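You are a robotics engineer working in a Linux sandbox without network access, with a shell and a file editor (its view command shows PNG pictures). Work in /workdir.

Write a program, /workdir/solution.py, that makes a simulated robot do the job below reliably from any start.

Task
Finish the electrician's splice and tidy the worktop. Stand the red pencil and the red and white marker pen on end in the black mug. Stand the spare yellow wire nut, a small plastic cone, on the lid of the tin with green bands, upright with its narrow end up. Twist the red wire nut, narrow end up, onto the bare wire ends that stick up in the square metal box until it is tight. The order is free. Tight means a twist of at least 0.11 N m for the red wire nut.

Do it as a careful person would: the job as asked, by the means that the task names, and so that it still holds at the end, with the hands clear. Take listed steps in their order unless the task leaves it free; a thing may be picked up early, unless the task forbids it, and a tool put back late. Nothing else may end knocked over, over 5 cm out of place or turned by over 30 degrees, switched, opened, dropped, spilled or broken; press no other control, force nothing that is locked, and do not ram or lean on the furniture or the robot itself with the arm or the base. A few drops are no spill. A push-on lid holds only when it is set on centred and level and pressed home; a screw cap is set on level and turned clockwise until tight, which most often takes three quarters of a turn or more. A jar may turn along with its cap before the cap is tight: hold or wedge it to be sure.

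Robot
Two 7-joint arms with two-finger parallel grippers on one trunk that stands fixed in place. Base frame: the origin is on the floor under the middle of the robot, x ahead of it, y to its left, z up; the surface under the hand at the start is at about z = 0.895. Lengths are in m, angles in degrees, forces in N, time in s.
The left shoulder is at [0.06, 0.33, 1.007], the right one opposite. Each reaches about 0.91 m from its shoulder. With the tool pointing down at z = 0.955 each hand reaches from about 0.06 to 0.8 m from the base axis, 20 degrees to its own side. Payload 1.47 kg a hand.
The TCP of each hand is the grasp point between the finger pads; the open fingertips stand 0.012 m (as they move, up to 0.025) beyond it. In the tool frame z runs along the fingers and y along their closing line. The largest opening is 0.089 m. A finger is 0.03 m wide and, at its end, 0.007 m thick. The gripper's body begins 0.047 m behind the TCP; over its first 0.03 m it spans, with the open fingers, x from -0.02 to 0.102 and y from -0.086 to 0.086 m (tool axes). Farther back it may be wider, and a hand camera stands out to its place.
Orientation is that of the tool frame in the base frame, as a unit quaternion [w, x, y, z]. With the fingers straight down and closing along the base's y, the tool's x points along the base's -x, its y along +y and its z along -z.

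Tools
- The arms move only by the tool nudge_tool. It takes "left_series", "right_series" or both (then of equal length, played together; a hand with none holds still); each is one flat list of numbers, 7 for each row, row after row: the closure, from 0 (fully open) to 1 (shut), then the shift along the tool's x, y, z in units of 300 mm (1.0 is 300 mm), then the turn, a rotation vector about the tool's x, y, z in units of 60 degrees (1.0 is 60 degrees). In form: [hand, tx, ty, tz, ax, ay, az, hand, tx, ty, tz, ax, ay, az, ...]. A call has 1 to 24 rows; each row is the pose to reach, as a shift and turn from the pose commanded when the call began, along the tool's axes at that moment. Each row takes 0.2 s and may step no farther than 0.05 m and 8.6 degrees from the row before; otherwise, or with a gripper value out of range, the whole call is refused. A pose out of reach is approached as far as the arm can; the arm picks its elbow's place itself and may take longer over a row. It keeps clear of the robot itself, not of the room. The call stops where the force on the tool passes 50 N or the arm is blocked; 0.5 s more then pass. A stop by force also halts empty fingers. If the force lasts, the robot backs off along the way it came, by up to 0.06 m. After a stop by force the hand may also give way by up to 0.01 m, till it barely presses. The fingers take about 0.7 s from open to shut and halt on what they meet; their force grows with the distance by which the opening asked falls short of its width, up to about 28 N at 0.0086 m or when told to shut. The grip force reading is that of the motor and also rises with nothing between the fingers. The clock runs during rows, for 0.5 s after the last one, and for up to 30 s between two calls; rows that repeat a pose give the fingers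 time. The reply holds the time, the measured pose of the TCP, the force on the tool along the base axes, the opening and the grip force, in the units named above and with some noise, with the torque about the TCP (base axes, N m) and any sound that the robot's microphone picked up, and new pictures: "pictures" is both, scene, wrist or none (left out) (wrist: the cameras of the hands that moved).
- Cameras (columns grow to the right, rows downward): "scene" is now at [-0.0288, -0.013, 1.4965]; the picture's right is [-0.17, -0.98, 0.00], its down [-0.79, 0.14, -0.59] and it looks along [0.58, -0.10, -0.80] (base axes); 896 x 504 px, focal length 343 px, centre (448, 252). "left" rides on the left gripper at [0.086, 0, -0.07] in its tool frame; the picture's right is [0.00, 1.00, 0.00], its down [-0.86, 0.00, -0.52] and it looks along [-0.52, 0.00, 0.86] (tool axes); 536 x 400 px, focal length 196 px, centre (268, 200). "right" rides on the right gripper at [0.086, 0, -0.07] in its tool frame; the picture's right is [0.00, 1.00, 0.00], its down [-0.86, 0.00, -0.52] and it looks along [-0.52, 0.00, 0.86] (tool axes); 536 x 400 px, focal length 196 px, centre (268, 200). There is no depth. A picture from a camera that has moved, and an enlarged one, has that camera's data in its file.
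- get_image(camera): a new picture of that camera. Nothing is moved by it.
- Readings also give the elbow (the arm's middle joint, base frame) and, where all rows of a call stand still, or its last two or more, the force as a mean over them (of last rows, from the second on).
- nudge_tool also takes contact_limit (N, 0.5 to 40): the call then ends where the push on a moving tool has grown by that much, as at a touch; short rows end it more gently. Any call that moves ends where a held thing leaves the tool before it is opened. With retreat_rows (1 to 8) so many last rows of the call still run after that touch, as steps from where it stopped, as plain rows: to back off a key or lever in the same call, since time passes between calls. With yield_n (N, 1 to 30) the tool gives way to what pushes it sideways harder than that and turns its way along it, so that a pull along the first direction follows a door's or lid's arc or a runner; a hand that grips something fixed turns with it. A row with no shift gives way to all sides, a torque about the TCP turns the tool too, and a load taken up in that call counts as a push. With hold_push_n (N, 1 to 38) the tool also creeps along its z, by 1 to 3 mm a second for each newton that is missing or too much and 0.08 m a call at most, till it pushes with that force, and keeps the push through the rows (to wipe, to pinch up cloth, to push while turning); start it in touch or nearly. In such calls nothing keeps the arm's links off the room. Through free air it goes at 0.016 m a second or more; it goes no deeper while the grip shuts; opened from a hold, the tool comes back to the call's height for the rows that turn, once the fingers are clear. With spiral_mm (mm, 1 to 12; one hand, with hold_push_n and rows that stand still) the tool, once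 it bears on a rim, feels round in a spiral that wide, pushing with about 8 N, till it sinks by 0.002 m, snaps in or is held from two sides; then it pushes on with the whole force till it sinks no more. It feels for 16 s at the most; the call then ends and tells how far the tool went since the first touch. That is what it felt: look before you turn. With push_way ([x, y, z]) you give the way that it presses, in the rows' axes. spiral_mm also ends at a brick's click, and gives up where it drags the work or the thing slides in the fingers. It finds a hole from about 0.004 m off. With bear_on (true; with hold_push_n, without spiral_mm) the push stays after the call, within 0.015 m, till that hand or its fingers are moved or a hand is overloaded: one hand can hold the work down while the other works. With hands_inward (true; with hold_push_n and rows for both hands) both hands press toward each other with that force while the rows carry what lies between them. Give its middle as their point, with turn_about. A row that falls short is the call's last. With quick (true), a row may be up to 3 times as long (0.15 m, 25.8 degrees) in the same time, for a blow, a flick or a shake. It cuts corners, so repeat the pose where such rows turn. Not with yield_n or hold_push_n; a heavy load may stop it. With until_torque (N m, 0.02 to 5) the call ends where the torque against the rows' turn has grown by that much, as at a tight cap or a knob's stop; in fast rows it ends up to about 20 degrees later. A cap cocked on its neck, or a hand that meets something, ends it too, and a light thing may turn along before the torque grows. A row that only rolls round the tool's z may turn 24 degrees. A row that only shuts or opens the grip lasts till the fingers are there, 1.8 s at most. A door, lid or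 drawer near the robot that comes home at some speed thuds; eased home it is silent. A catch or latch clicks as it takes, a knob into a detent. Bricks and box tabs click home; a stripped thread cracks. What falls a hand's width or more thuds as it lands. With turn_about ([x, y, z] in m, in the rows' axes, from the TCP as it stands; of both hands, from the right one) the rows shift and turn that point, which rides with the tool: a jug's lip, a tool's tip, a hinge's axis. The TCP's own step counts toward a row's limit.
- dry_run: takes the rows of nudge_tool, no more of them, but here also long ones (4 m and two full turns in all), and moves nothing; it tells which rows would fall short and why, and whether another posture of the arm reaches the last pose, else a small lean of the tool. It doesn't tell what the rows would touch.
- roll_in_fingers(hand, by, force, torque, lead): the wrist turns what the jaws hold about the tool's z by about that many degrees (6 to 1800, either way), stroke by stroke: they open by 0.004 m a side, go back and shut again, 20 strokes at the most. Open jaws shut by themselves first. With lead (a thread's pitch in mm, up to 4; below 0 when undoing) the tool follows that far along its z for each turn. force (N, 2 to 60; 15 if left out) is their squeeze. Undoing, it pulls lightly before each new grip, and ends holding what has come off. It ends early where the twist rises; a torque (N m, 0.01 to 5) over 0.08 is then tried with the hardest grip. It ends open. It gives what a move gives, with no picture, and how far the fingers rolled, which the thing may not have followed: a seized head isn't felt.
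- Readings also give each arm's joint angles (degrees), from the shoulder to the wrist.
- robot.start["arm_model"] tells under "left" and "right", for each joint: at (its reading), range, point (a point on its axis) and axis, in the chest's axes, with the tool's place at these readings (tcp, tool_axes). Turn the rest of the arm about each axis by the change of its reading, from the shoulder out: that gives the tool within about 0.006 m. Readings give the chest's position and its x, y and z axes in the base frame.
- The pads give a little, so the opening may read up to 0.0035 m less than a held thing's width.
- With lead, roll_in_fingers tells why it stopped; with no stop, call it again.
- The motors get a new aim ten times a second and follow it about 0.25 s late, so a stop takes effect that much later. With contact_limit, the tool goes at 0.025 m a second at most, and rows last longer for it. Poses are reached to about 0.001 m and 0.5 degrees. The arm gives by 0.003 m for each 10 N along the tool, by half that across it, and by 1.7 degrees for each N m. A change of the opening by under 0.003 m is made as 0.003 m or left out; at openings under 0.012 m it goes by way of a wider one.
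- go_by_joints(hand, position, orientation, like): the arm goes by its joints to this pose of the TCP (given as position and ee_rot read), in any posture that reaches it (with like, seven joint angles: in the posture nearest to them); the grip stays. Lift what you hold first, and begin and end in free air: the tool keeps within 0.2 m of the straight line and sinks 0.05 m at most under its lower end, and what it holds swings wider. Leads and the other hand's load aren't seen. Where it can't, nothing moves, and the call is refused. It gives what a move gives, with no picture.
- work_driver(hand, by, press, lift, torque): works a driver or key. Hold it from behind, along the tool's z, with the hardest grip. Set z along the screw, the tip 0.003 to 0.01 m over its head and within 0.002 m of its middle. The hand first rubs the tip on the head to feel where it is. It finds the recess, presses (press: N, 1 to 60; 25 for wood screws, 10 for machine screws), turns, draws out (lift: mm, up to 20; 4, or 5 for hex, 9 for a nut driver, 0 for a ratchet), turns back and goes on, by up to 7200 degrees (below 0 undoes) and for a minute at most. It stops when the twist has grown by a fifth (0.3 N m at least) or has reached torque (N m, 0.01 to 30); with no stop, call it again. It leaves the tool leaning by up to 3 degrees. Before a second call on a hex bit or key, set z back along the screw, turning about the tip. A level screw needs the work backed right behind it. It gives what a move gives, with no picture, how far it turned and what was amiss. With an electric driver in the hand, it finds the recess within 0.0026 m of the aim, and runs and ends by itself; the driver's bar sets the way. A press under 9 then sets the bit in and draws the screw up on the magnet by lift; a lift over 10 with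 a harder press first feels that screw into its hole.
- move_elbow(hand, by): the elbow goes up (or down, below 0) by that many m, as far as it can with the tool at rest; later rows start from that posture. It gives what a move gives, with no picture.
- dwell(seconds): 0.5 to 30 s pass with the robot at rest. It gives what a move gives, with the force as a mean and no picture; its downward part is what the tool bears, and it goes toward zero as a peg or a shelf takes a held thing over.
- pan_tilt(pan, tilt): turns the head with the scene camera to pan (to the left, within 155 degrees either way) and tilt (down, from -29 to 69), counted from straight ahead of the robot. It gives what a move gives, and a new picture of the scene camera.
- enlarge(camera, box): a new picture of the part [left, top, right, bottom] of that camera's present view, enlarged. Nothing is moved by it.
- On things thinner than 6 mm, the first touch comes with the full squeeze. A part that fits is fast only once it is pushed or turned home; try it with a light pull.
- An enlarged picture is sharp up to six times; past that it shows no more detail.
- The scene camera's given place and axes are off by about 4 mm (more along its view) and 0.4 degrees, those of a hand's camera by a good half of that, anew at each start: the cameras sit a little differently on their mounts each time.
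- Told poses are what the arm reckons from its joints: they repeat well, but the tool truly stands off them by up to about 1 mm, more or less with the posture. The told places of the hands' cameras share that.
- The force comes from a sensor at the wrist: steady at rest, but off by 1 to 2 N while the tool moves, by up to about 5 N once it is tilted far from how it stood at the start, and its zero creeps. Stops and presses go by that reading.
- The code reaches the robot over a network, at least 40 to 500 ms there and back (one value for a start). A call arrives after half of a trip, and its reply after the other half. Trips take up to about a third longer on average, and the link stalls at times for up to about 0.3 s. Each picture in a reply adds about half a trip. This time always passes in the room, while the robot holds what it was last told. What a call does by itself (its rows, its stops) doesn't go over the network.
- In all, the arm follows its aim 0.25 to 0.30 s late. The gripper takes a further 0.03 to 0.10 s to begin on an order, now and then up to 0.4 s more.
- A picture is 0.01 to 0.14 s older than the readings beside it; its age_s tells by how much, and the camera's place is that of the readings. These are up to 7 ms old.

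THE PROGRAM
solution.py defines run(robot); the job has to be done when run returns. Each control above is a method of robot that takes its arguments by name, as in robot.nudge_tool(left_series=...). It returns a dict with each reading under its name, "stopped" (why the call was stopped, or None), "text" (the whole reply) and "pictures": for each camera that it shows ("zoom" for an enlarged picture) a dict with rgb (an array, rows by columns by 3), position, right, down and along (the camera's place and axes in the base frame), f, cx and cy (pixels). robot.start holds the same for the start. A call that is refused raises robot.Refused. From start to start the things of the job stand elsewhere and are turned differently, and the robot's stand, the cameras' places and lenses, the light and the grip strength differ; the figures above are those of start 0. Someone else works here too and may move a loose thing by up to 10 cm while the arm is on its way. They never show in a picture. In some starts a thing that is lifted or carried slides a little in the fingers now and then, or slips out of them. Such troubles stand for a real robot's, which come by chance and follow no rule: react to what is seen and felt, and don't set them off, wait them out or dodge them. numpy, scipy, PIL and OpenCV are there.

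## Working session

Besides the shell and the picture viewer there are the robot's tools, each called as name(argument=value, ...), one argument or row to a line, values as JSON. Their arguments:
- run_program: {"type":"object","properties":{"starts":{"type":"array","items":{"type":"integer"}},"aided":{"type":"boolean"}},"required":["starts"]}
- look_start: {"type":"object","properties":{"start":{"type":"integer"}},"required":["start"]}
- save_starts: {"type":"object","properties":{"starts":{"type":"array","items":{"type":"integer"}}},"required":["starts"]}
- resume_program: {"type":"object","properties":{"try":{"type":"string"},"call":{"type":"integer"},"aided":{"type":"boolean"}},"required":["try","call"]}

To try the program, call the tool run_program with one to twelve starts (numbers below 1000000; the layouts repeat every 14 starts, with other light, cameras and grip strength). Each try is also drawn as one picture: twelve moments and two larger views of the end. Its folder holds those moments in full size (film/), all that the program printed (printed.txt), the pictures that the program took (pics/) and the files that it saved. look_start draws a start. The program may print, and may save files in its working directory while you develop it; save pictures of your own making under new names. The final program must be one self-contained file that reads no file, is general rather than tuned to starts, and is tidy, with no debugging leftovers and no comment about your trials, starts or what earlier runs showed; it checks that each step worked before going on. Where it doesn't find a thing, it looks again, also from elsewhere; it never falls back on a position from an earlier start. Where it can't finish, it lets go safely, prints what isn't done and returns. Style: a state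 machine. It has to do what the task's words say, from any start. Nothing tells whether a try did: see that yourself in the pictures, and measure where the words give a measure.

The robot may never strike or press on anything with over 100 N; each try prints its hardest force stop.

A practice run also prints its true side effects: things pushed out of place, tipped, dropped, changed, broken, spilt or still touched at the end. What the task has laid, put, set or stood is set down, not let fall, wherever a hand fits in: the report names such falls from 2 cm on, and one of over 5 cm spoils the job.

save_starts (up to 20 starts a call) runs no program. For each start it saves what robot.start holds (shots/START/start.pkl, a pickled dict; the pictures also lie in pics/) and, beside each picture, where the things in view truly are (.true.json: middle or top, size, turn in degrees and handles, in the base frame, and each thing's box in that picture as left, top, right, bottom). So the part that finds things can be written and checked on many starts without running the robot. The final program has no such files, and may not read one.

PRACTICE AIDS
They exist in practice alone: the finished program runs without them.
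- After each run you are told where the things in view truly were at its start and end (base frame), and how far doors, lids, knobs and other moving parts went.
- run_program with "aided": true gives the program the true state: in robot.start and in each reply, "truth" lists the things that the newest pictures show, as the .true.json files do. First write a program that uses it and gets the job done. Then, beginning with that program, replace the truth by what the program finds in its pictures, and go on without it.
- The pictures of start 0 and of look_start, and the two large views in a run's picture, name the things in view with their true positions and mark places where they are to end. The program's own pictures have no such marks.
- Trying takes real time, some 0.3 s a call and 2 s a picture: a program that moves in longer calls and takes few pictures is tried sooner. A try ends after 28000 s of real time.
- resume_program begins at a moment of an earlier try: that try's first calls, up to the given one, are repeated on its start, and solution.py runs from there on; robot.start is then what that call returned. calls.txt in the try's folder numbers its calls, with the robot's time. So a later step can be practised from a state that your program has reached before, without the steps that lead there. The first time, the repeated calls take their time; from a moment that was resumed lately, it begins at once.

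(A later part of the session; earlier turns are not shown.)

View /workdir/v/m0.png

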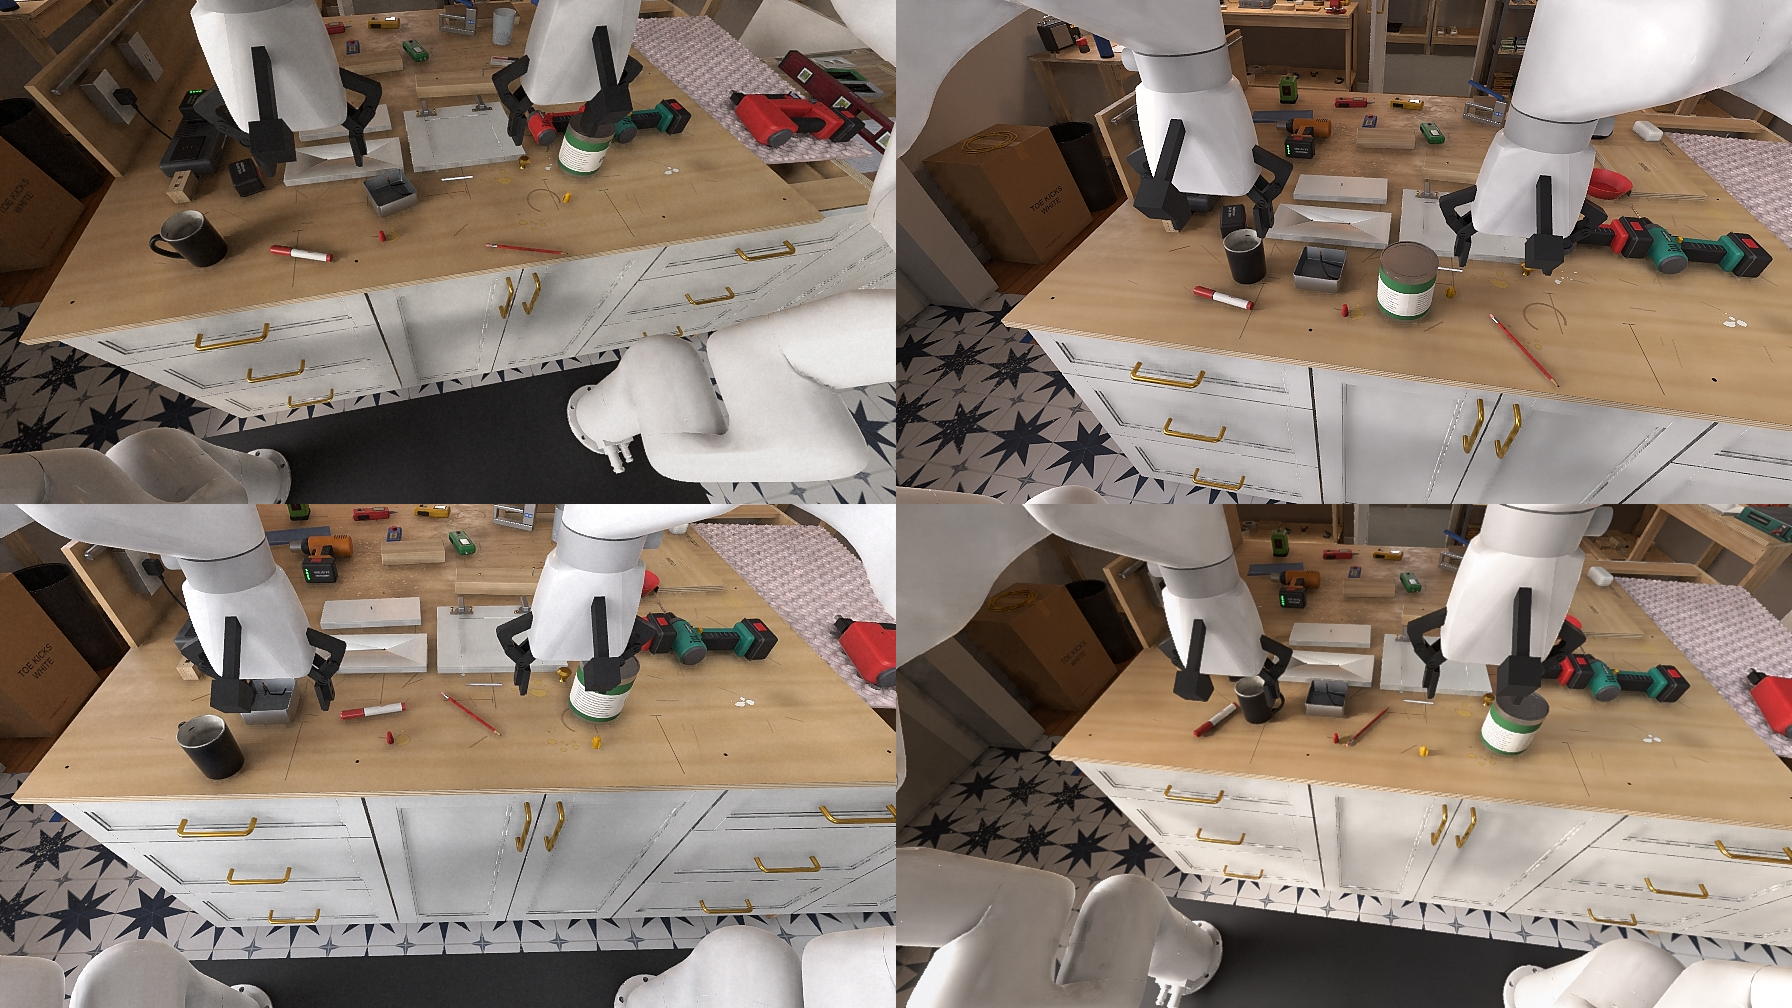

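View /workdir/v/m1.png

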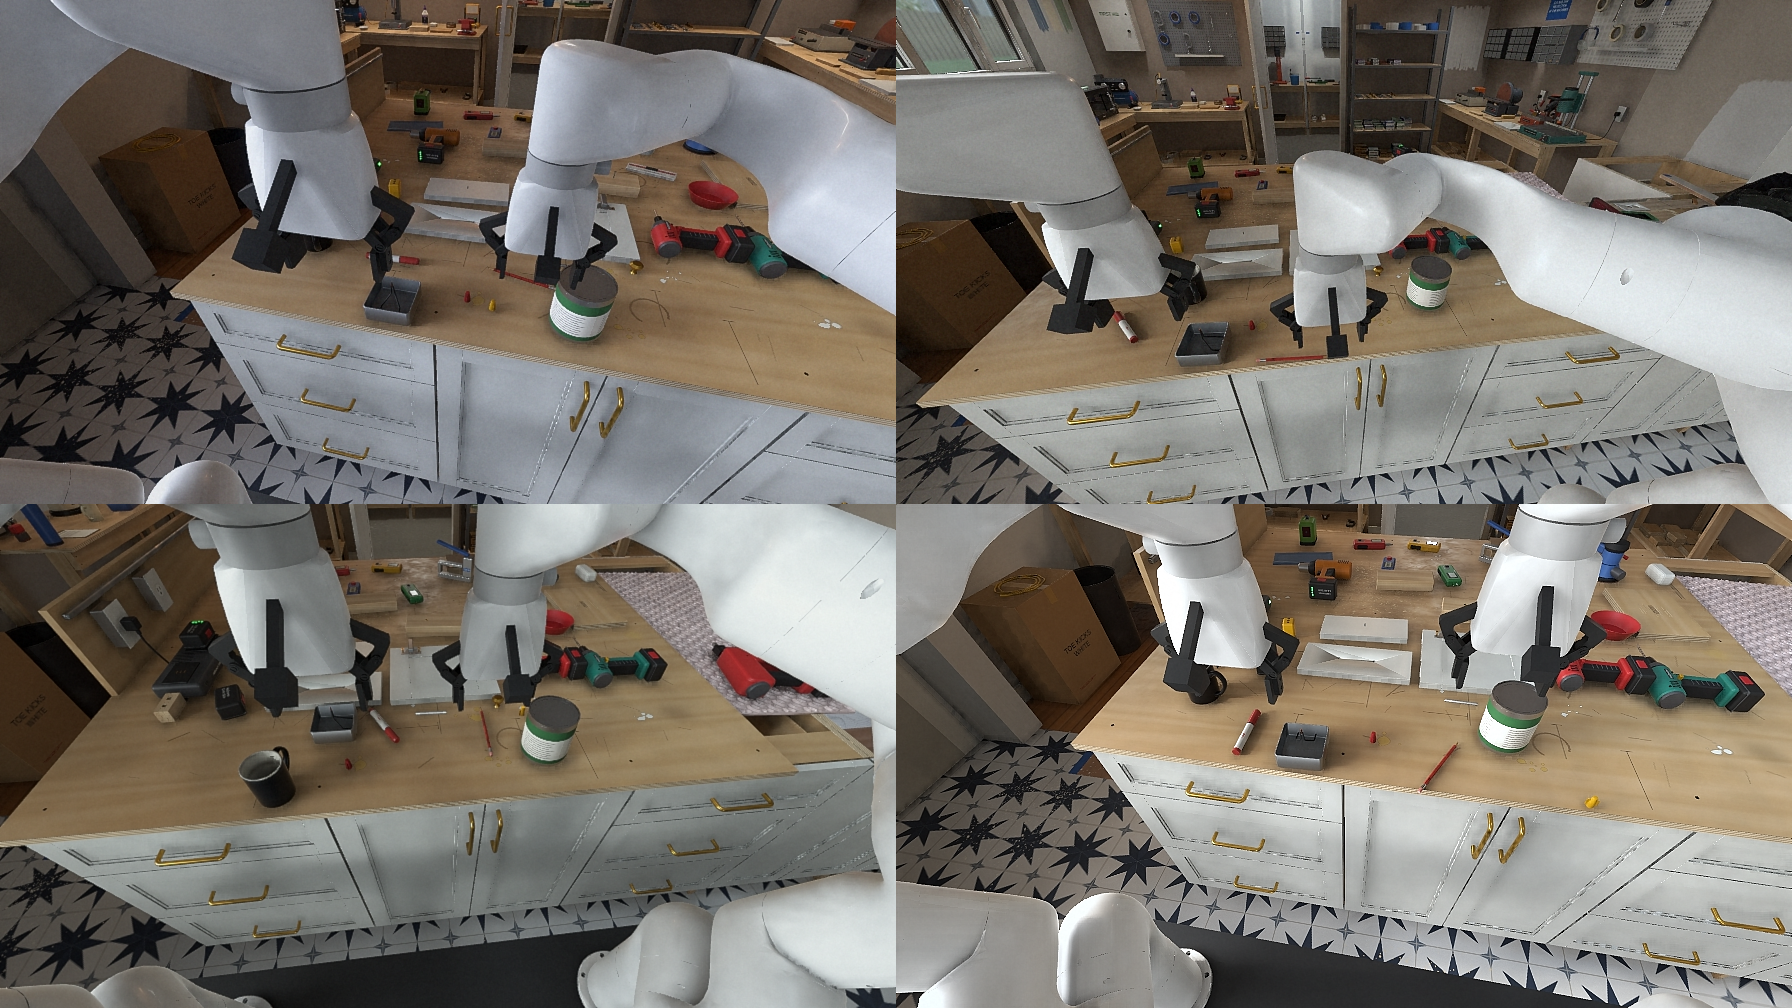

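View /workdir/v/m2.png

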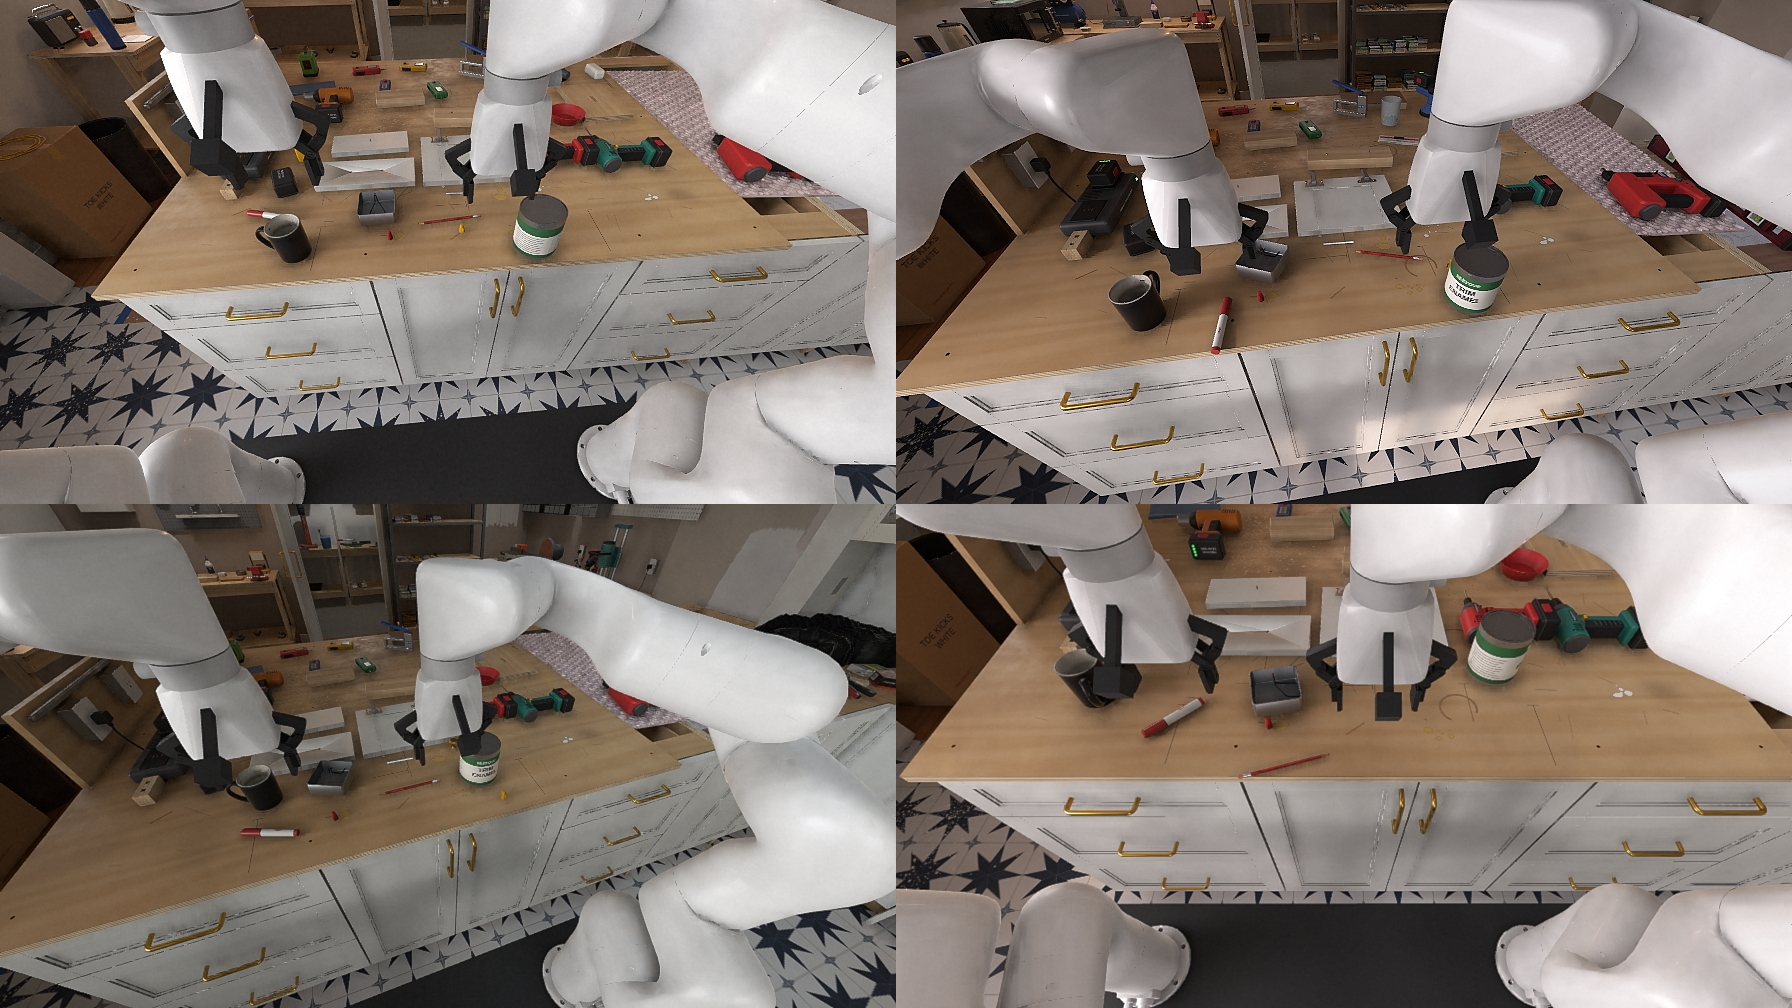

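View /workdir/v/m3.png

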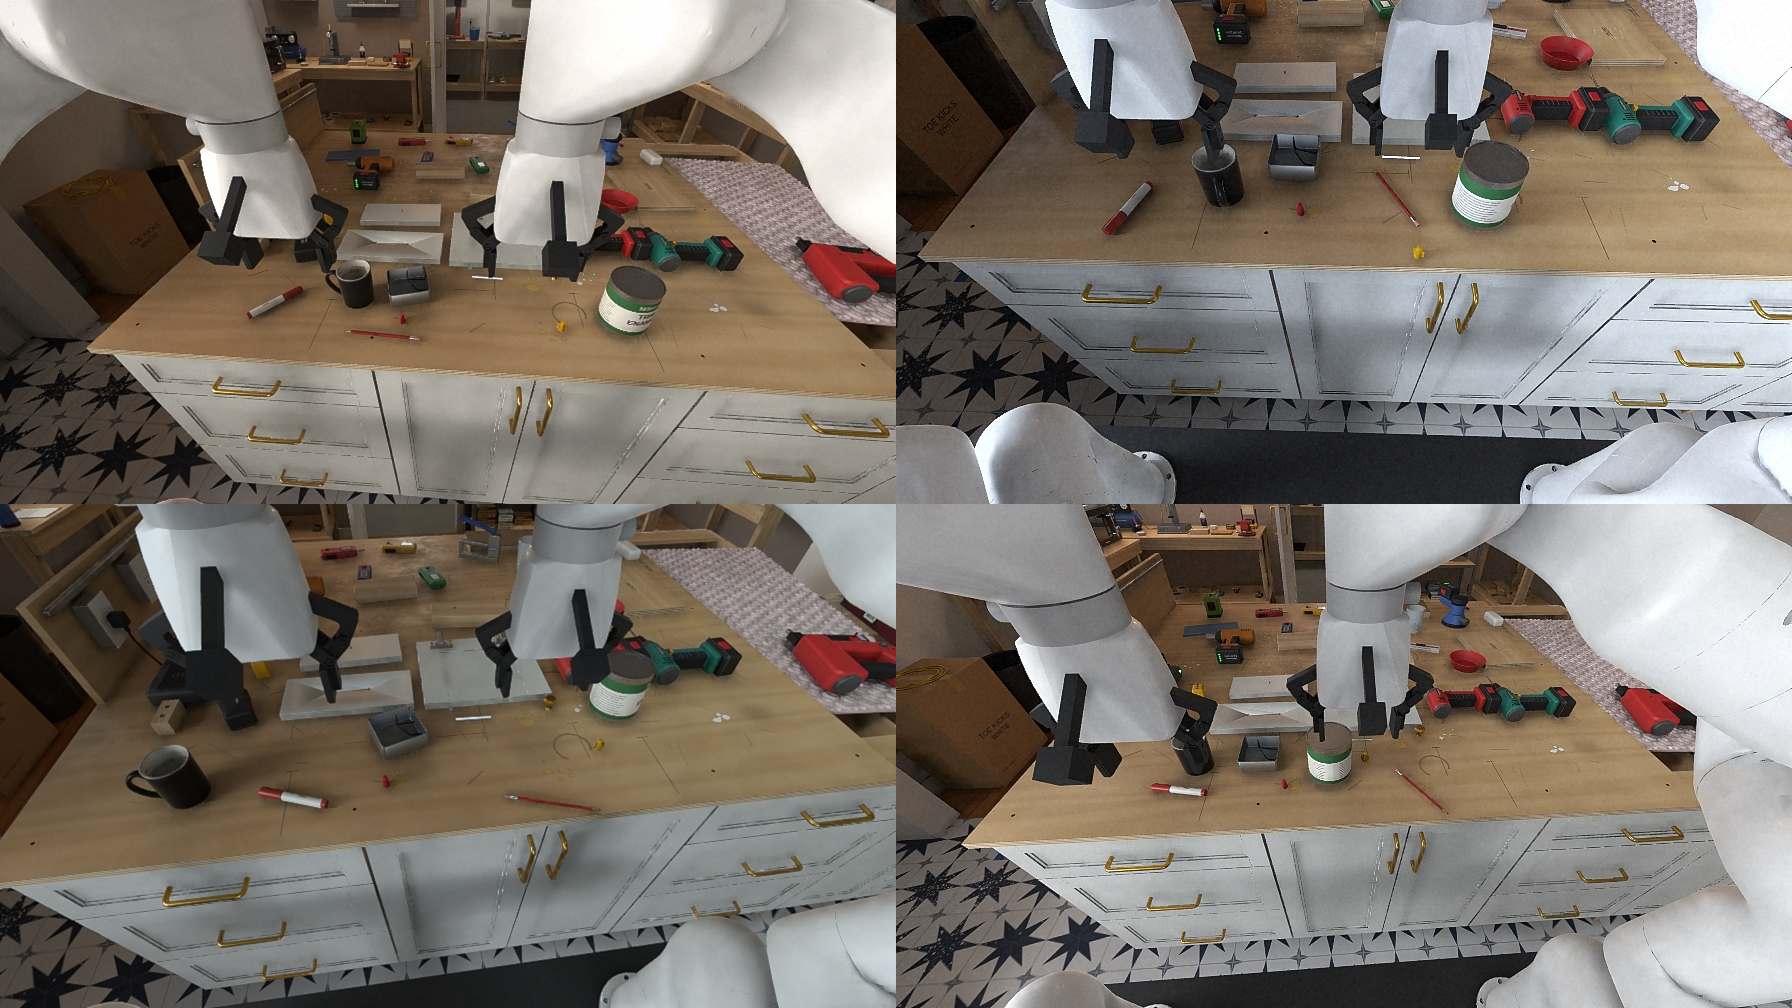

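```bash
cd /workdir; mkdir -p dev; cat > dev/base0.py <<'EOF'
import numpy as np, pickle
from scipy.spatial.transform import Rotation as Rot
DOWN = np.diag([-1.,1.,-1.])
def rz(d): return Rot.from_euler('z',d,degrees=True).as_matrix()
def ry(d): return Rot.from_euler('y',d,degrees=True).as_matrix()
def rx(d): return Rot.from_euler('x',d,degrees=True).as_matrix()
def q2m(q): return Rot.from_quat([q[1],q[2],q[3],q[0]]).as_matrix()
def m2q(m):
    q=Rot.from_matrix(m).as_quat(); return [float(q[3]),float(q[0]),float(q[1]),float(q[2])]
def proj(p,X):
    d=np.asarray(X,float)-p['position']; z=d@p['along']
    return np.stack([p['cx']+p['f']*(d@p['right'])/z,p['cy']+p['f']*(d@p['down'])/z],-1)
class B:
    def __init__(s,robot):
        s.r=robot; s.s=dict(robot.start); s.g={'left':0.,'right':0.}; s.n=0
        for h in s.g: s.g[h]=0. if s.s[h+'_width']>0.087 else 1-s.s[h+'_width']/0.089
    def up(s,rep):
        s.s.update({k:v for k,v in rep.items() if k!='pictures'}); return rep
    def pose(s,h): return np.array(s.s[h+'_position']),q2m(s.s[h+'_ee_rot'])
    def move(s,h,p=None,R=None,g=None,step=0.045,hold=0,**kw):
        if g is not None: s.g[h]=g
        while True:
            p0,R0=s.pose(h)
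            d=R0.T@((p0 if p is None else np.asarray(p))-p0); w=Rot.from_matrix(R0.T@(R0 if R is None else R)).as_rotvec(degrees=True)
            n=max(1,int(np.ceil(max(np.linalg.norm(d)/step,np.linalg.norm(w)/8))))
            m=min(n,24-hold)
            rows=[]
            for i in list(range(1,m+1))+[m]*hold: rows+= [s.g[h],*(d*i/n/0.3),*(w*i/n/60)]
            rep=s.up(s.r.nudge_tool(**{h+'_series':[float(x) for x in rows]},**kw))
            if m==n or rep['stopped']: return rep
    def save(s,name,obj):
        pickle.dump(obj,open(name+'.pkl','wb'))
    def pic(s,c):
        rep=s.up(s.r.get_image(camera=c)); return rep['pictures'][c]
    def zoom(s,c,box):
        rep=s.up(s.r.enlarge(camera=c,box=[int(b) for b in box])); return rep['pictures']['zoom']
    def zoomat(s,c,cam,X,hw,hh=None):
        u=proj(cam,X); hh=hh or hw
        H,W=cam['rgb'].shape[:2]
        return s.zoom(c,[max(0,u[0]-hw),max(0,u[1]-hh),min(W,u[0]+hw),min(H,u[1]+hh)])
EOF
cat dev/base0.py > solution.py; cat >> solution.py <<'EOF'
def run(robot):
    b=B(robot)
    T={t['name']:t for t in robot.start['truth']} if isinstance(robot.start['truth'],list) else robot.start['truth']
    print(T)
    r=b.move('left',[0.25,0.55,1.25],DOWN); print(r['text']); print(r.keys())
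    r=b.move('right',[0.25,-0.55,1.25],DOWN); print(r['text'])
    r=b.up(robot.pan_tilt(pan=0,tilt=48)); print(r['text'])
    cam=r['pictures']['scene']
    for X,hw in [([0.593,0.02,0.93],40),([0.47,0.05,0.908],20),([0.496,0.421,0.95],50),([0.63,-0.475,0.96],50)]:
        z=b.zoomat('scene',cam,X,hw); print(z['rgb'].shape,{k:v for k,v in z.items() if k!='rgb'})
    z=b.zoom('scene',[224,126,672,378]); print(z['rgb'].shape,{k:v for k,v in z.items() if k!='rgb'})
    print(b.s['text'])
    r=b.move('left',[0.593,0.02,1.2],DOWN)
    r=b.move('left',[0.593,0.02,1.02],DOWN); print(r['text'])
    cam=b.pic('left')
    z=b.zoomat('left',cam,[0.593,0.02,0.94],70); print(z['rgb'].shape,{k:v for k,v in z.items() if k!='rgb'})
    z=b.zoomat('left',cam,[0.593,0.02,0.95],25); print(z['rgb'].shape,{k:v for k,v in z.items() if k!='rgb'})
    r=b.move('left',[0.47,0.05,1.02],DOWN)
    r=b.move('left',[0.47,0.05,0.96],DOWN)
    cam=b.pic('left')
    z=b.zoomat('left',cam,[0.47,0.05,0.908],35)
    r=b.move('left',[0.47,0.05,1.0],DOWN)
    r=b.move('left',[0.42,-0.07,1.0],DOWN)
    for g in [0,0.3,0.5,0.7,0.8,0.9,1.0]:
        b.move('left',[0.42,-0.07,0.93],DOWN,g=g,hold=4)
        w=b.s['left_width']
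        r=b.move('left',[0.42,-0.07,0.89],DOWN,step=0.002,contact_limit=3)
        print(g,w,r['left_position'],r['left_contact_force'],r['stopped'])
        b.move('left',[0.42,-0.07,0.93],DOWN)
    print(r['text'])
    b.pic('left')
    print(robot.dry_run(left_series=[1,0,0,-0.3,0,0,0, 1,-1,-1,-0.3,0,0,0, 1,-2,-1,-0.3,0,0,0]))
EOF
```

```text
(no output)
```

run_program(
  starts=[0],
  aided=true,
)

```text
start 0: the program ran to its end; ended at 55 s after 42 calls; force stops 0; side effects: none; picture: runs/002_start0/film.png
truly, at the start (base frame, m): pencil middle [0.384, -0.253, 0.899], turned -108.0 degrees; mug2 top [0.496, 0.421, 0.902], turned 103.0 degrees; marker pen middle [0.456, 0.223, 0.904], turned 70.0 degrees; yellow wire nut middle [0.51, -0.395, 0.908], turned -92.0 degrees; enamel tin middle [0.63, -0.475, 0.955], turned -28.0 degrees; junction box middle [0.593, 0.02, 0.925], turned -161.0 degrees; red wire nut middle [0.47, 0.05, 0.908], turned 180.0 degrees
truly, at the end (base frame, m): pencil middle [0.384, -0.253, 0.899], turned -108.0 degrees; mug2 top [0.496, 0.421, 0.902], turned 103.0 degrees; marker pen middle [0.456, 0.223, 0.904], turned 70.0 degrees; yellow wire nut middle [0.51, -0.395, 0.908], turned -92.0 degrees; enamel tin middle [0.63, -0.475, 0.955], turned -28.0 degrees; junction box middle [0.593, 0.02, 0.925], turned -161.0 degrees; red wire nut middle [0.47, 0.05, 0.908], turned 180.0 degrees; long driver bit middle [0.635, -0.15, 0.898], turned -92.0 degrees; brass knob middle [0.65, -0.33, 0.91], turned 180.0 degrees; drawer front middle [0.75, 0.13, 0.904], turned -90.0 degrees; hinged door blank middle [0.822, -0.195, 0.912], turned -90.0 degrees; peninsula middle first door middle [0.374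, -0.076, 0.496], turned to 0.0 degrees (shut 0.0, open 100.0)
truly, parts that move: flat battery release tab slides from 0 (shut) to 2 (open) mm: -0 at the start, -0 to -0 on the way, -0 at the end; first hinge screw slides from 0 (shut) to 13 (open) mm: 0 at the start, 0 to 0 on the way, 0 at the end; second hinge screw slides from 0 (shut) to 13 (open) mm: 0 at the start, 0 to 0 on the way, 0 at the end; peninsula end upper drawer slides from 0 (shut) to 434 (open) mm: 0 at the start, 0 to 0 on the way, 0 at the end; peninsula middle first door turns from 0 (shut) to 100 (open) degrees: 0 at the start, 0 to 0 on the way, 0 at the end
 joints allow a turn about the tool's z of: [80.0, -280.0]
chest position: [0.0, 0.0001, 1.007]
chest axes: [[1.0, 0.0, 0.0], [0.0, 1.0, 0.0], [0.0, 0.0, 1.0]]
head pan, tilt: [-0.1, 48.1]
stopped in row 8 (left hand): the force on the tool changed by as much as was asked; the commanded pose now lies on the row's line, as far along as the tool got
{'stopped': None, 'text': 'left hand would fall short: row 2, 3 (row 2: joint 1 at its end (1 is at the shoulder); short by 0.389 m and 0.0 degrees; no clear posture reaches the last pose from here)', 'left hand would fall short': 'row 2, 3 (row 2: joint 1 at its end (1 is at the shoulder); short by 0.389 m and 0.0 degrees; no clear posture reaches the last pose from here)', 'truth': [{'name': 'pencil', 'centre': [0.384, -0.253, 0.899], 'size': [0.172, 0.008, 0.008], 'yaw': -108.0, 'tilt': 0, 'foot_top_z': [0.895, 0.903]}, {'name': 'mug2', 'top': [0.496, 0.421, 0.902], 'size': [0.051, 0.051], 'yaw': 103.0}, {'name': 'marker pen', 'centre': [0.456, 0.223, 0.904], 'size': [0.135, 0.02, 0.018], 'yaw': 70.0, 'tilt': 0, 'foot_top_z': [0.895, 0.913]}, {'name': 'yellow wire nut', 'centre': [0.51, -0.395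, 0.908], 'size': [0.016, 0.015, 0.026], 'yaw': -92.0, 'tilt': 0, 'foot_top_z': [0.895, 0.921]}, {'name': 'enamel tin', 'centre': [0.63, -0.475, 0.955], 'size': [0.108, 0.108, 0.12], 'yaw': -28.0, 'tilt': 0, 'foot_top_z': [0.895, 1.015]}, {'name': 'junction box', 'centre': [0.593, 0.02, 0.925], 'size': [0.1, 0.1, 0.061], 'yaw': -161.0, 'tilt': 0, 'foot_top_z': [0.895, 0.956]}, {'name': 'red wire nut', 'centre': [0.47, 0.05, 0.908], 'size': [0.016, 0.015, 0.026], 'yaw': 180.0, 'tilt': 0, 'foot_top_z': [0.895, 0.921]}, {'name': 'long driver bit', 'centre': [0.635, -0.15, 0.898], 'size': [0.08, 0.007, 0.007], 'yaw': -92.0, 'tilt': 0, 'foot_top_z': [0.895, 0.902]}, {'name': 'brass knob', 'centre': [0.65, -0.33, 0.91], 'size': [0.032, 0.031, 0.03], 'yaw': 180.0, 'tilt': 0, 'foot_top_z': [0.895, 0.925]}, {'name': 'drawer front', 'centre': [0.75, 0.13, 0.904], 'size': [0.3, 0.13, 0.019], 'yaw': -90.0, 'tilt': 0, 'foot_top_z': [0.895, 0.914]}, {'name': 'hinged door blank', 'centre': [0.822, -0.195, 0.912], 'size': [0.3, 0.285, 0.034], 'yaw': -90.0, 'tilt': 0, 'foot_top_z': [0.895, 0.929]}, {'name': 'peninsula middle first door', 'centre': [0.374, -0.076, 0.496], 'handles': [[0.331, -0.218, 0.752]], 'moves': 'turns', 'axis': [0.0, 0.0, -1.0], 'pivot': [0.365, 0.097, 0.117], 'now': 0.0, 'shut_open': [0.0, 100.0]}], 'pictures': {}}
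```

```bash
cd /workdir/runs/002_start0; ls . pics film; cut -c1-400 printed.txt | tail -n +2 | grep -v "^right_\|^chest" | head -120; head -20 calls.txt | cut -c1-200
```

```text
.:
calls.txt
film
film.png
pics
printed.txt
solution.py

film:
00_0s.png
01_5s.png
02_6s.png
03_12s.png
04_18s.png
05_26s.png
06_31s.png
07_36s.png
08_42s.png
09_49s.png
10_55s.png
11_55s.png

pics:
000_left.json
000_left.png
000_right.json
000_right.png
000_scene.json
000_scene.png
004_scene.json
004_scene.png
005_zoom.json
005_zoom.png
006_zoom.json
006_zoom.png
007_zoom.json
007_zoom.png
008_zoom.json
008_zoom.png
009_zoom.json
009_zoom.png
013_left.json
013_left.png
014_zoom.json
014_zoom.png
015_zoom.json
015_zoom.png
018_left.json
018_left.png
019_zoom.json
019_zoom.png
050_left.json
050_left.png
t: 2.8
left_position: [0.2502, 0.5502, 1.2495]
left_ee_rot: [0.0, 0.001, 1.0, -0.003]
left_contact_force: [0.3, -0.1, 0.1]
left_torque: [0.0, 0.05, -0.01]
left_width: 0.0889
left_finger_force: 0.0
left_joint angles: [75.6, -63.1, -27.3, 83.6, -48.0, 146.8, -160.7]
left_elbow: [0.024, 0.5692, 1.1811]
left joints allow a turn about the tool's z of: [20.0, -360.0]
head pan, tilt: [-10.0, 53.6]
dict_keys(['stopped', 'text', 't', 'left_position', 'left_ee_rot', 'left_contact_force', 'left_torque', 'left_width', 'left_finger_force', 'left_joint angles', 'left_elbow', 'right_position', 'right_ee_rot', 'right_contact_force', 'right_torque', 'right_width', 'right_finger_force', 'right_joint angles', 'right_elbow', "left joints allow a turn about the tool's z of", 'chest position', 'chest axes
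t: 5.0
left_position: [0.2499, 0.5503, 1.2494]
left_ee_rot: [0.0, 0.0, 1.0, 0.0]
left_contact_force: [-0.1, -0.1, -0.2]
left_torque: [0.01, -0.01, 0.0]
left_width: 0.0889
left_finger_force: 0.0
left_joint angles: [75.5, -63.0, -27.2, 83.8, -48.1, 146.8, -160.7]
left_elbow: [0.023, 0.5681, 1.1818]
right joints allow a turn about the tool's z of: [360.0, -20.0]
head pan, tilt: [-10.0, 53.6]
t: 6.2
left_position: [0.2498, 0.5501, 1.2495]
left_ee_rot: [0.0, 0.0, 1.0, 0.0]
left_contact_force: [0.0, 0.1, 0.0]
left_torque: [-0.02, 0.01, 0.0]
left_width: 0.0889
left_finger_force: 0.1
left_joint angles: [75.5, -63.0, -27.2, 83.8, -48.1, 146.8, -160.7]
left_elbow: [0.023, 0.5681, 1.1818]
head pan, tilt: [-0.2, 48.1]
(504, 896, 3) {'position': array([-2.2400e-02, -2.0000e-04,  1.5039e+00]), 'right': array([-0.0026, -1.    ,  0.    ]), 'down': array([-0.7439,  0.0019, -0.6683]), 'along': array([ 0.6683, -0.0017, -0.7439]), 'f': 2159.2, 'cx': 504.7, 'cy': 447.3, 'age_s': 0.087}
(504, 896, 3) {'position': array([-2.2400e-02, -2.0000e-04,  1.5039e+00]), 'right': array([-0.0025, -1.    ,  0.    ]), 'down': array([-0.7439,  0.0019, -0.6683]), 'along': array([ 0.6683, -0.0017, -0.7439]), 'f': 4318.3, 'cx': 737.8, 'cy': 75.6, 'age_s': 0.094}
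(504, 896, 3) {'position': array([-2.2400e-02, -2.0000e-04,  1.5039e+00]), 'right': array([-0.0025, -1.    ,  0.    ]), 'down': array([-0.7439,  0.0019, -0.6683]), 'along': array([ 0.6683, -0.0017, -0.7439]), 'f': 1727.3, 'cx': 1415.7, 'cy': 287.3, 'age_s': 0.067}
(504, 896, 3) {'position': array([-2.2400e-02, -2.0000e-04,  1.5039e+00]), 'right': array([-0.0025, -1.    ,  0.    ]), 'down': array([-0.7439,  0.0019, -0.6683]), 'along': array([ 0.6683, -0.0017, -0.7439]), 'f': 1727.3, 'cx': -519.7, 'cy': 504.0, 'age_s': 0.083}
(504, 896, 3) {'position': array([-2.2400e-02, -2.0000e-04,  1.5039e+00]), 'right': array([-0.0025, -1.    ,  0.    ]), 'down': array([-0.7439,  0.0019, -0.6683]), 'along': array([ 0.6683, -0.0017, -0.7439]), 'f': 685.4, 'cx': 448.0, 'cy': 252.0, 'age_s': 0.067}
2.00 times; it has an f, cx and cy of its own
t: 12.2
left_position: [0.594, 0.0207, 1.0186]
left_ee_rot: [-0.001, 0.0, 1.0, 0.002]
left_contact_force: [0.1, 0.0, -0.3]
left_torque: [0.0, 0.02, 0.01]
left_width: 0.0889
left_finger_force: 0.0
left_joint angles: [170.7, -54.9, -97.7, 64.1, -55.2, 99.0, -124.8]
left_elbow: [0.3089, 0.318, 1.17]
left joints allow a turn about the tool's z of: [50.0, -300.0]
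head pan, tilt: [-0.1, 48.1]
(400, 536, 3) {'position': array([0.5075, 0.0201, 1.09  ]), 'right': array([-0.001 ,  1.    ,  0.0025]), 'down': array([ 8.558e-01, -4.000e-04,  5.175e-01]), 'along': array([ 0.5175,  0.0027, -0.8558]), 'f': 560.3, 'cx': 270.9, 'cy': 217.1, 'age_s': 0.073}
(400, 536, 3) {'position': array([0.5075, 0.0201, 1.0901]), 'right': array([-0.001 ,  1.    ,  0.0023]), 'down': array([ 8.557e-01, -3.000e-04,  5.176e-01]), 'along': array([ 0.5176,  0.0026, -0.8557]), 'f': 1568.8, 'cx': 276.0, 'cy': 200.0, 'age_s': 0.069}
0 0.0889 [0.4199, -0.0712, 0.9072] [0.2, 0.3, 0.5] stopped in row 14 (left hand): the force on the tool changed by as much as was asked; the commanded pose now lies on the row's line, as far along as the tool got
0.3 0.0619 [0.42, -0.0707, 0.9156] [-0.2, 0.1, 0.6] stopped in row 10 (left hand): the force on the tool changed by as much as was asked; the commanded pose now lies on the row's line, as far along as the tool got
0.5 0.0441 [0.42, -0.0706, 0.9187] [0.1, 0.0, 0.1] stopped in row 8 (left hand): the force on the tool changed by as much as was asked; the commanded pose now lies on the row's line, as far along as the tool got
0.7 0.027 [0.42, -0.0699, 0.9201] [0.0, 0.3, 0.4] stopped in row 7 (left hand): the force on the tool changed by as much as was asked; the commanded pose now lies on the row's line, as far along as the tool got
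0.8 0.0179 [0.4202, -0.0701, 0.9202] [0.3, 0.0, 0.7] stopped in row 7 (left hand): the force on the tool changed by as much as was asked; the commanded pose now lies on the row's line, as far along as the tool got
0.9 0.008 [0.4193, -0.0706, 0.9199] [0.1, 0.1, 0.6] stopped in row 8 (left hand): the force on the tool changed by as much as was asked; the commanded pose now lies on the row's line, as far along as the tool got
1.0 0.0 [0.4203, -0.0708, 0.9193] [0.4, 0.2, 0.6] stopped in row 8 (left hand): the force on the tool changed by as much as was asked; the commanded pose now lies on the row's line, as far along as the tool got
t: 53.7
left_position: [0.4203, -0.0708, 0.9193]
left_ee_rot: [-0.002, 0.002, 1.0, 0.003]
left_contact_force: [0.4, 0.2, 0.6]
left_torque: [-0.01, 0.07, 0.01]
left_width: 0.0
left_finger_force: 22.9
left_joint angles: [166.1, -51.3, -95.5, 101.0, -52.2, 79.2, -98.8]
left_elbow: [0.2969, 0.335, 1.1858]
left joints allow a turn about the tool's z of: [80.0, -280.0]
head pan, tilt: [-0.1, 48.1]
stopped in row 8 (left hand): the force on the tool changed by as much as was asked; the commanded pose now lies on the row's line, as far along as the tool got
{'stopped': None, 'text': 'left hand would fall short: row 2, 3 (row 2: joint 1 at its end (1 is at the shoulder); short by 0.389 m and 0.0 degrees; no clear posture reaches the last pose from here)', 'left hand would fall short': 'row 2, 3 (row 2: joint 1 at its end (1 is at the shoulder); short by 0.389 m and 0.0 degrees; no clear posture reaches the last pose from here)', 'truth': [{'name': 'pe
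1 2.8 s nudge_tool
2 5.0 s nudge_tool
3 6.2 s pan_tilt
4 6.4 s enlarge
5 6.5 s enlarge
6 6.7 s enlarge
7 6.8 s enlarge
8 7.0 s enlarge
9 10.4 s nudge_tool
10 12.2 s nudge_tool
11 12.3 s get_image
12 12.5 s enlarge
13 12.6 s enlarge
14 14.7 s nudge_tool
15 15.7 s nudge_tool
16 15.8 s get_image
17 15.9 s enlarge
18 17.6 s nudge_tool
19 19.6 s nudge_tool
20 22.2 s nudge_tool
```

View /workdir/runs/002_start0/film.png

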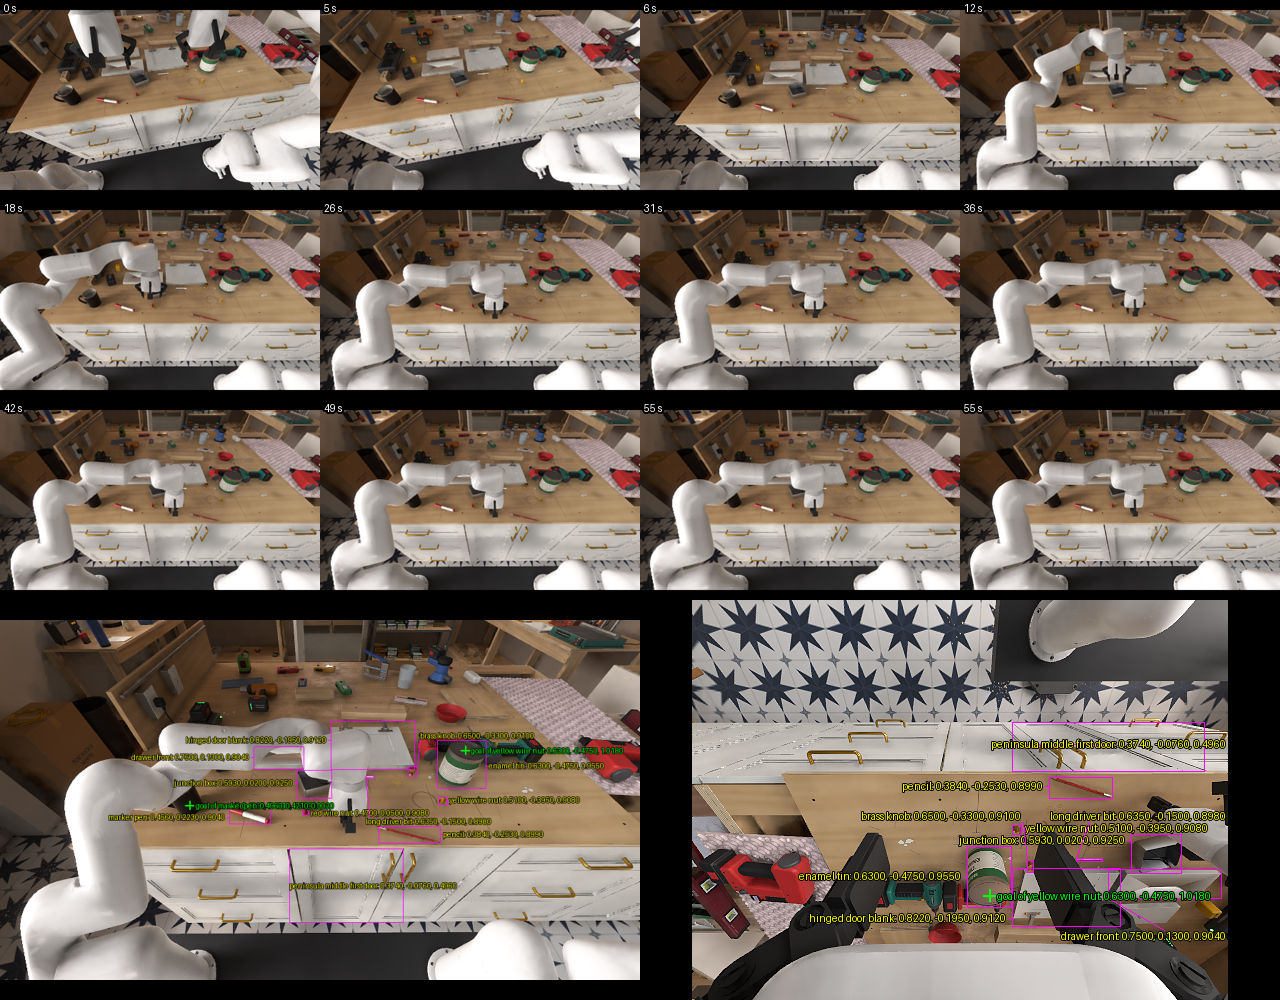

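```bash
cd /workdir; cat > dev/mont.py <<'EOF'
import sys,cv2,numpy as np
def mont(files,out,cols=3,w=600,label=True):
    ims=[]
    for f in files:
        im=cv2.imread(f) if isinstance(f,str) else f
        s=w/im.shape[1]; im=cv2.resize(im,None,fx=s,fy=s,interpolation=cv2.INTER_AREA if s<1 else cv2.INTER_CUBIC)
        if label and isinstance(f,str): cv2.putText(im,'/'.join(f.split('/')[-3::2])[:-4],(3,14),0,0.45,(0,255,255),1)
        ims.append(im)
    rows=[]
    for i in range(0,len(ims),cols):
        r=ims[i:i+cols]; h=max(x.shape[0] for x in r)
        r=[np.pad(x,((0,h-x.shape[0]),(0,w-x.shape[1]),(0,0))) for x in r]+[np.zeros((h,w,3),np.uint8)]*(cols-len(r))
        rows.append(np.hstack(r))
    cv2.imwrite(out,np.vstack(rows))
if __name__=='__main__':
    mont(sys.argv[4:],sys.argv[1],int(sys.argv[2]),int(sys.argv[3]))
EOF
P=runs/002_start0/pics; python3 dev/mont.py v/a.png 3 600 $P/005_zoom.png $P/006_zoom.png $P/007_zoom.png $P/013_left.png $P/014_zoom.png $P/015_zoom.png $P/018_left.png $P/019_zoom.png $P/050_left.png; grep -n -i -B1 -A1 "times" runs/002_start0/printed.txt | cut -c1-300
```

```text
69-(504, 896, 3) {'position': array([-2.2400e-02, -2.0000e-04,  1.5039e+00]), 'right': array([-0.0025, -1.    ,  0.    ]), 'down': array([-0.7439,  0.0019, -0.6683]), 'along': array([ 0.6683, -0.0017, -0.7439]), 'f': 685.4, 'cx': 448.0, 'cy': 252.0, 'age_s': 0.067}
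70:2.00 times; it has an f, cx and cy of its own
71-t: 12.2
```

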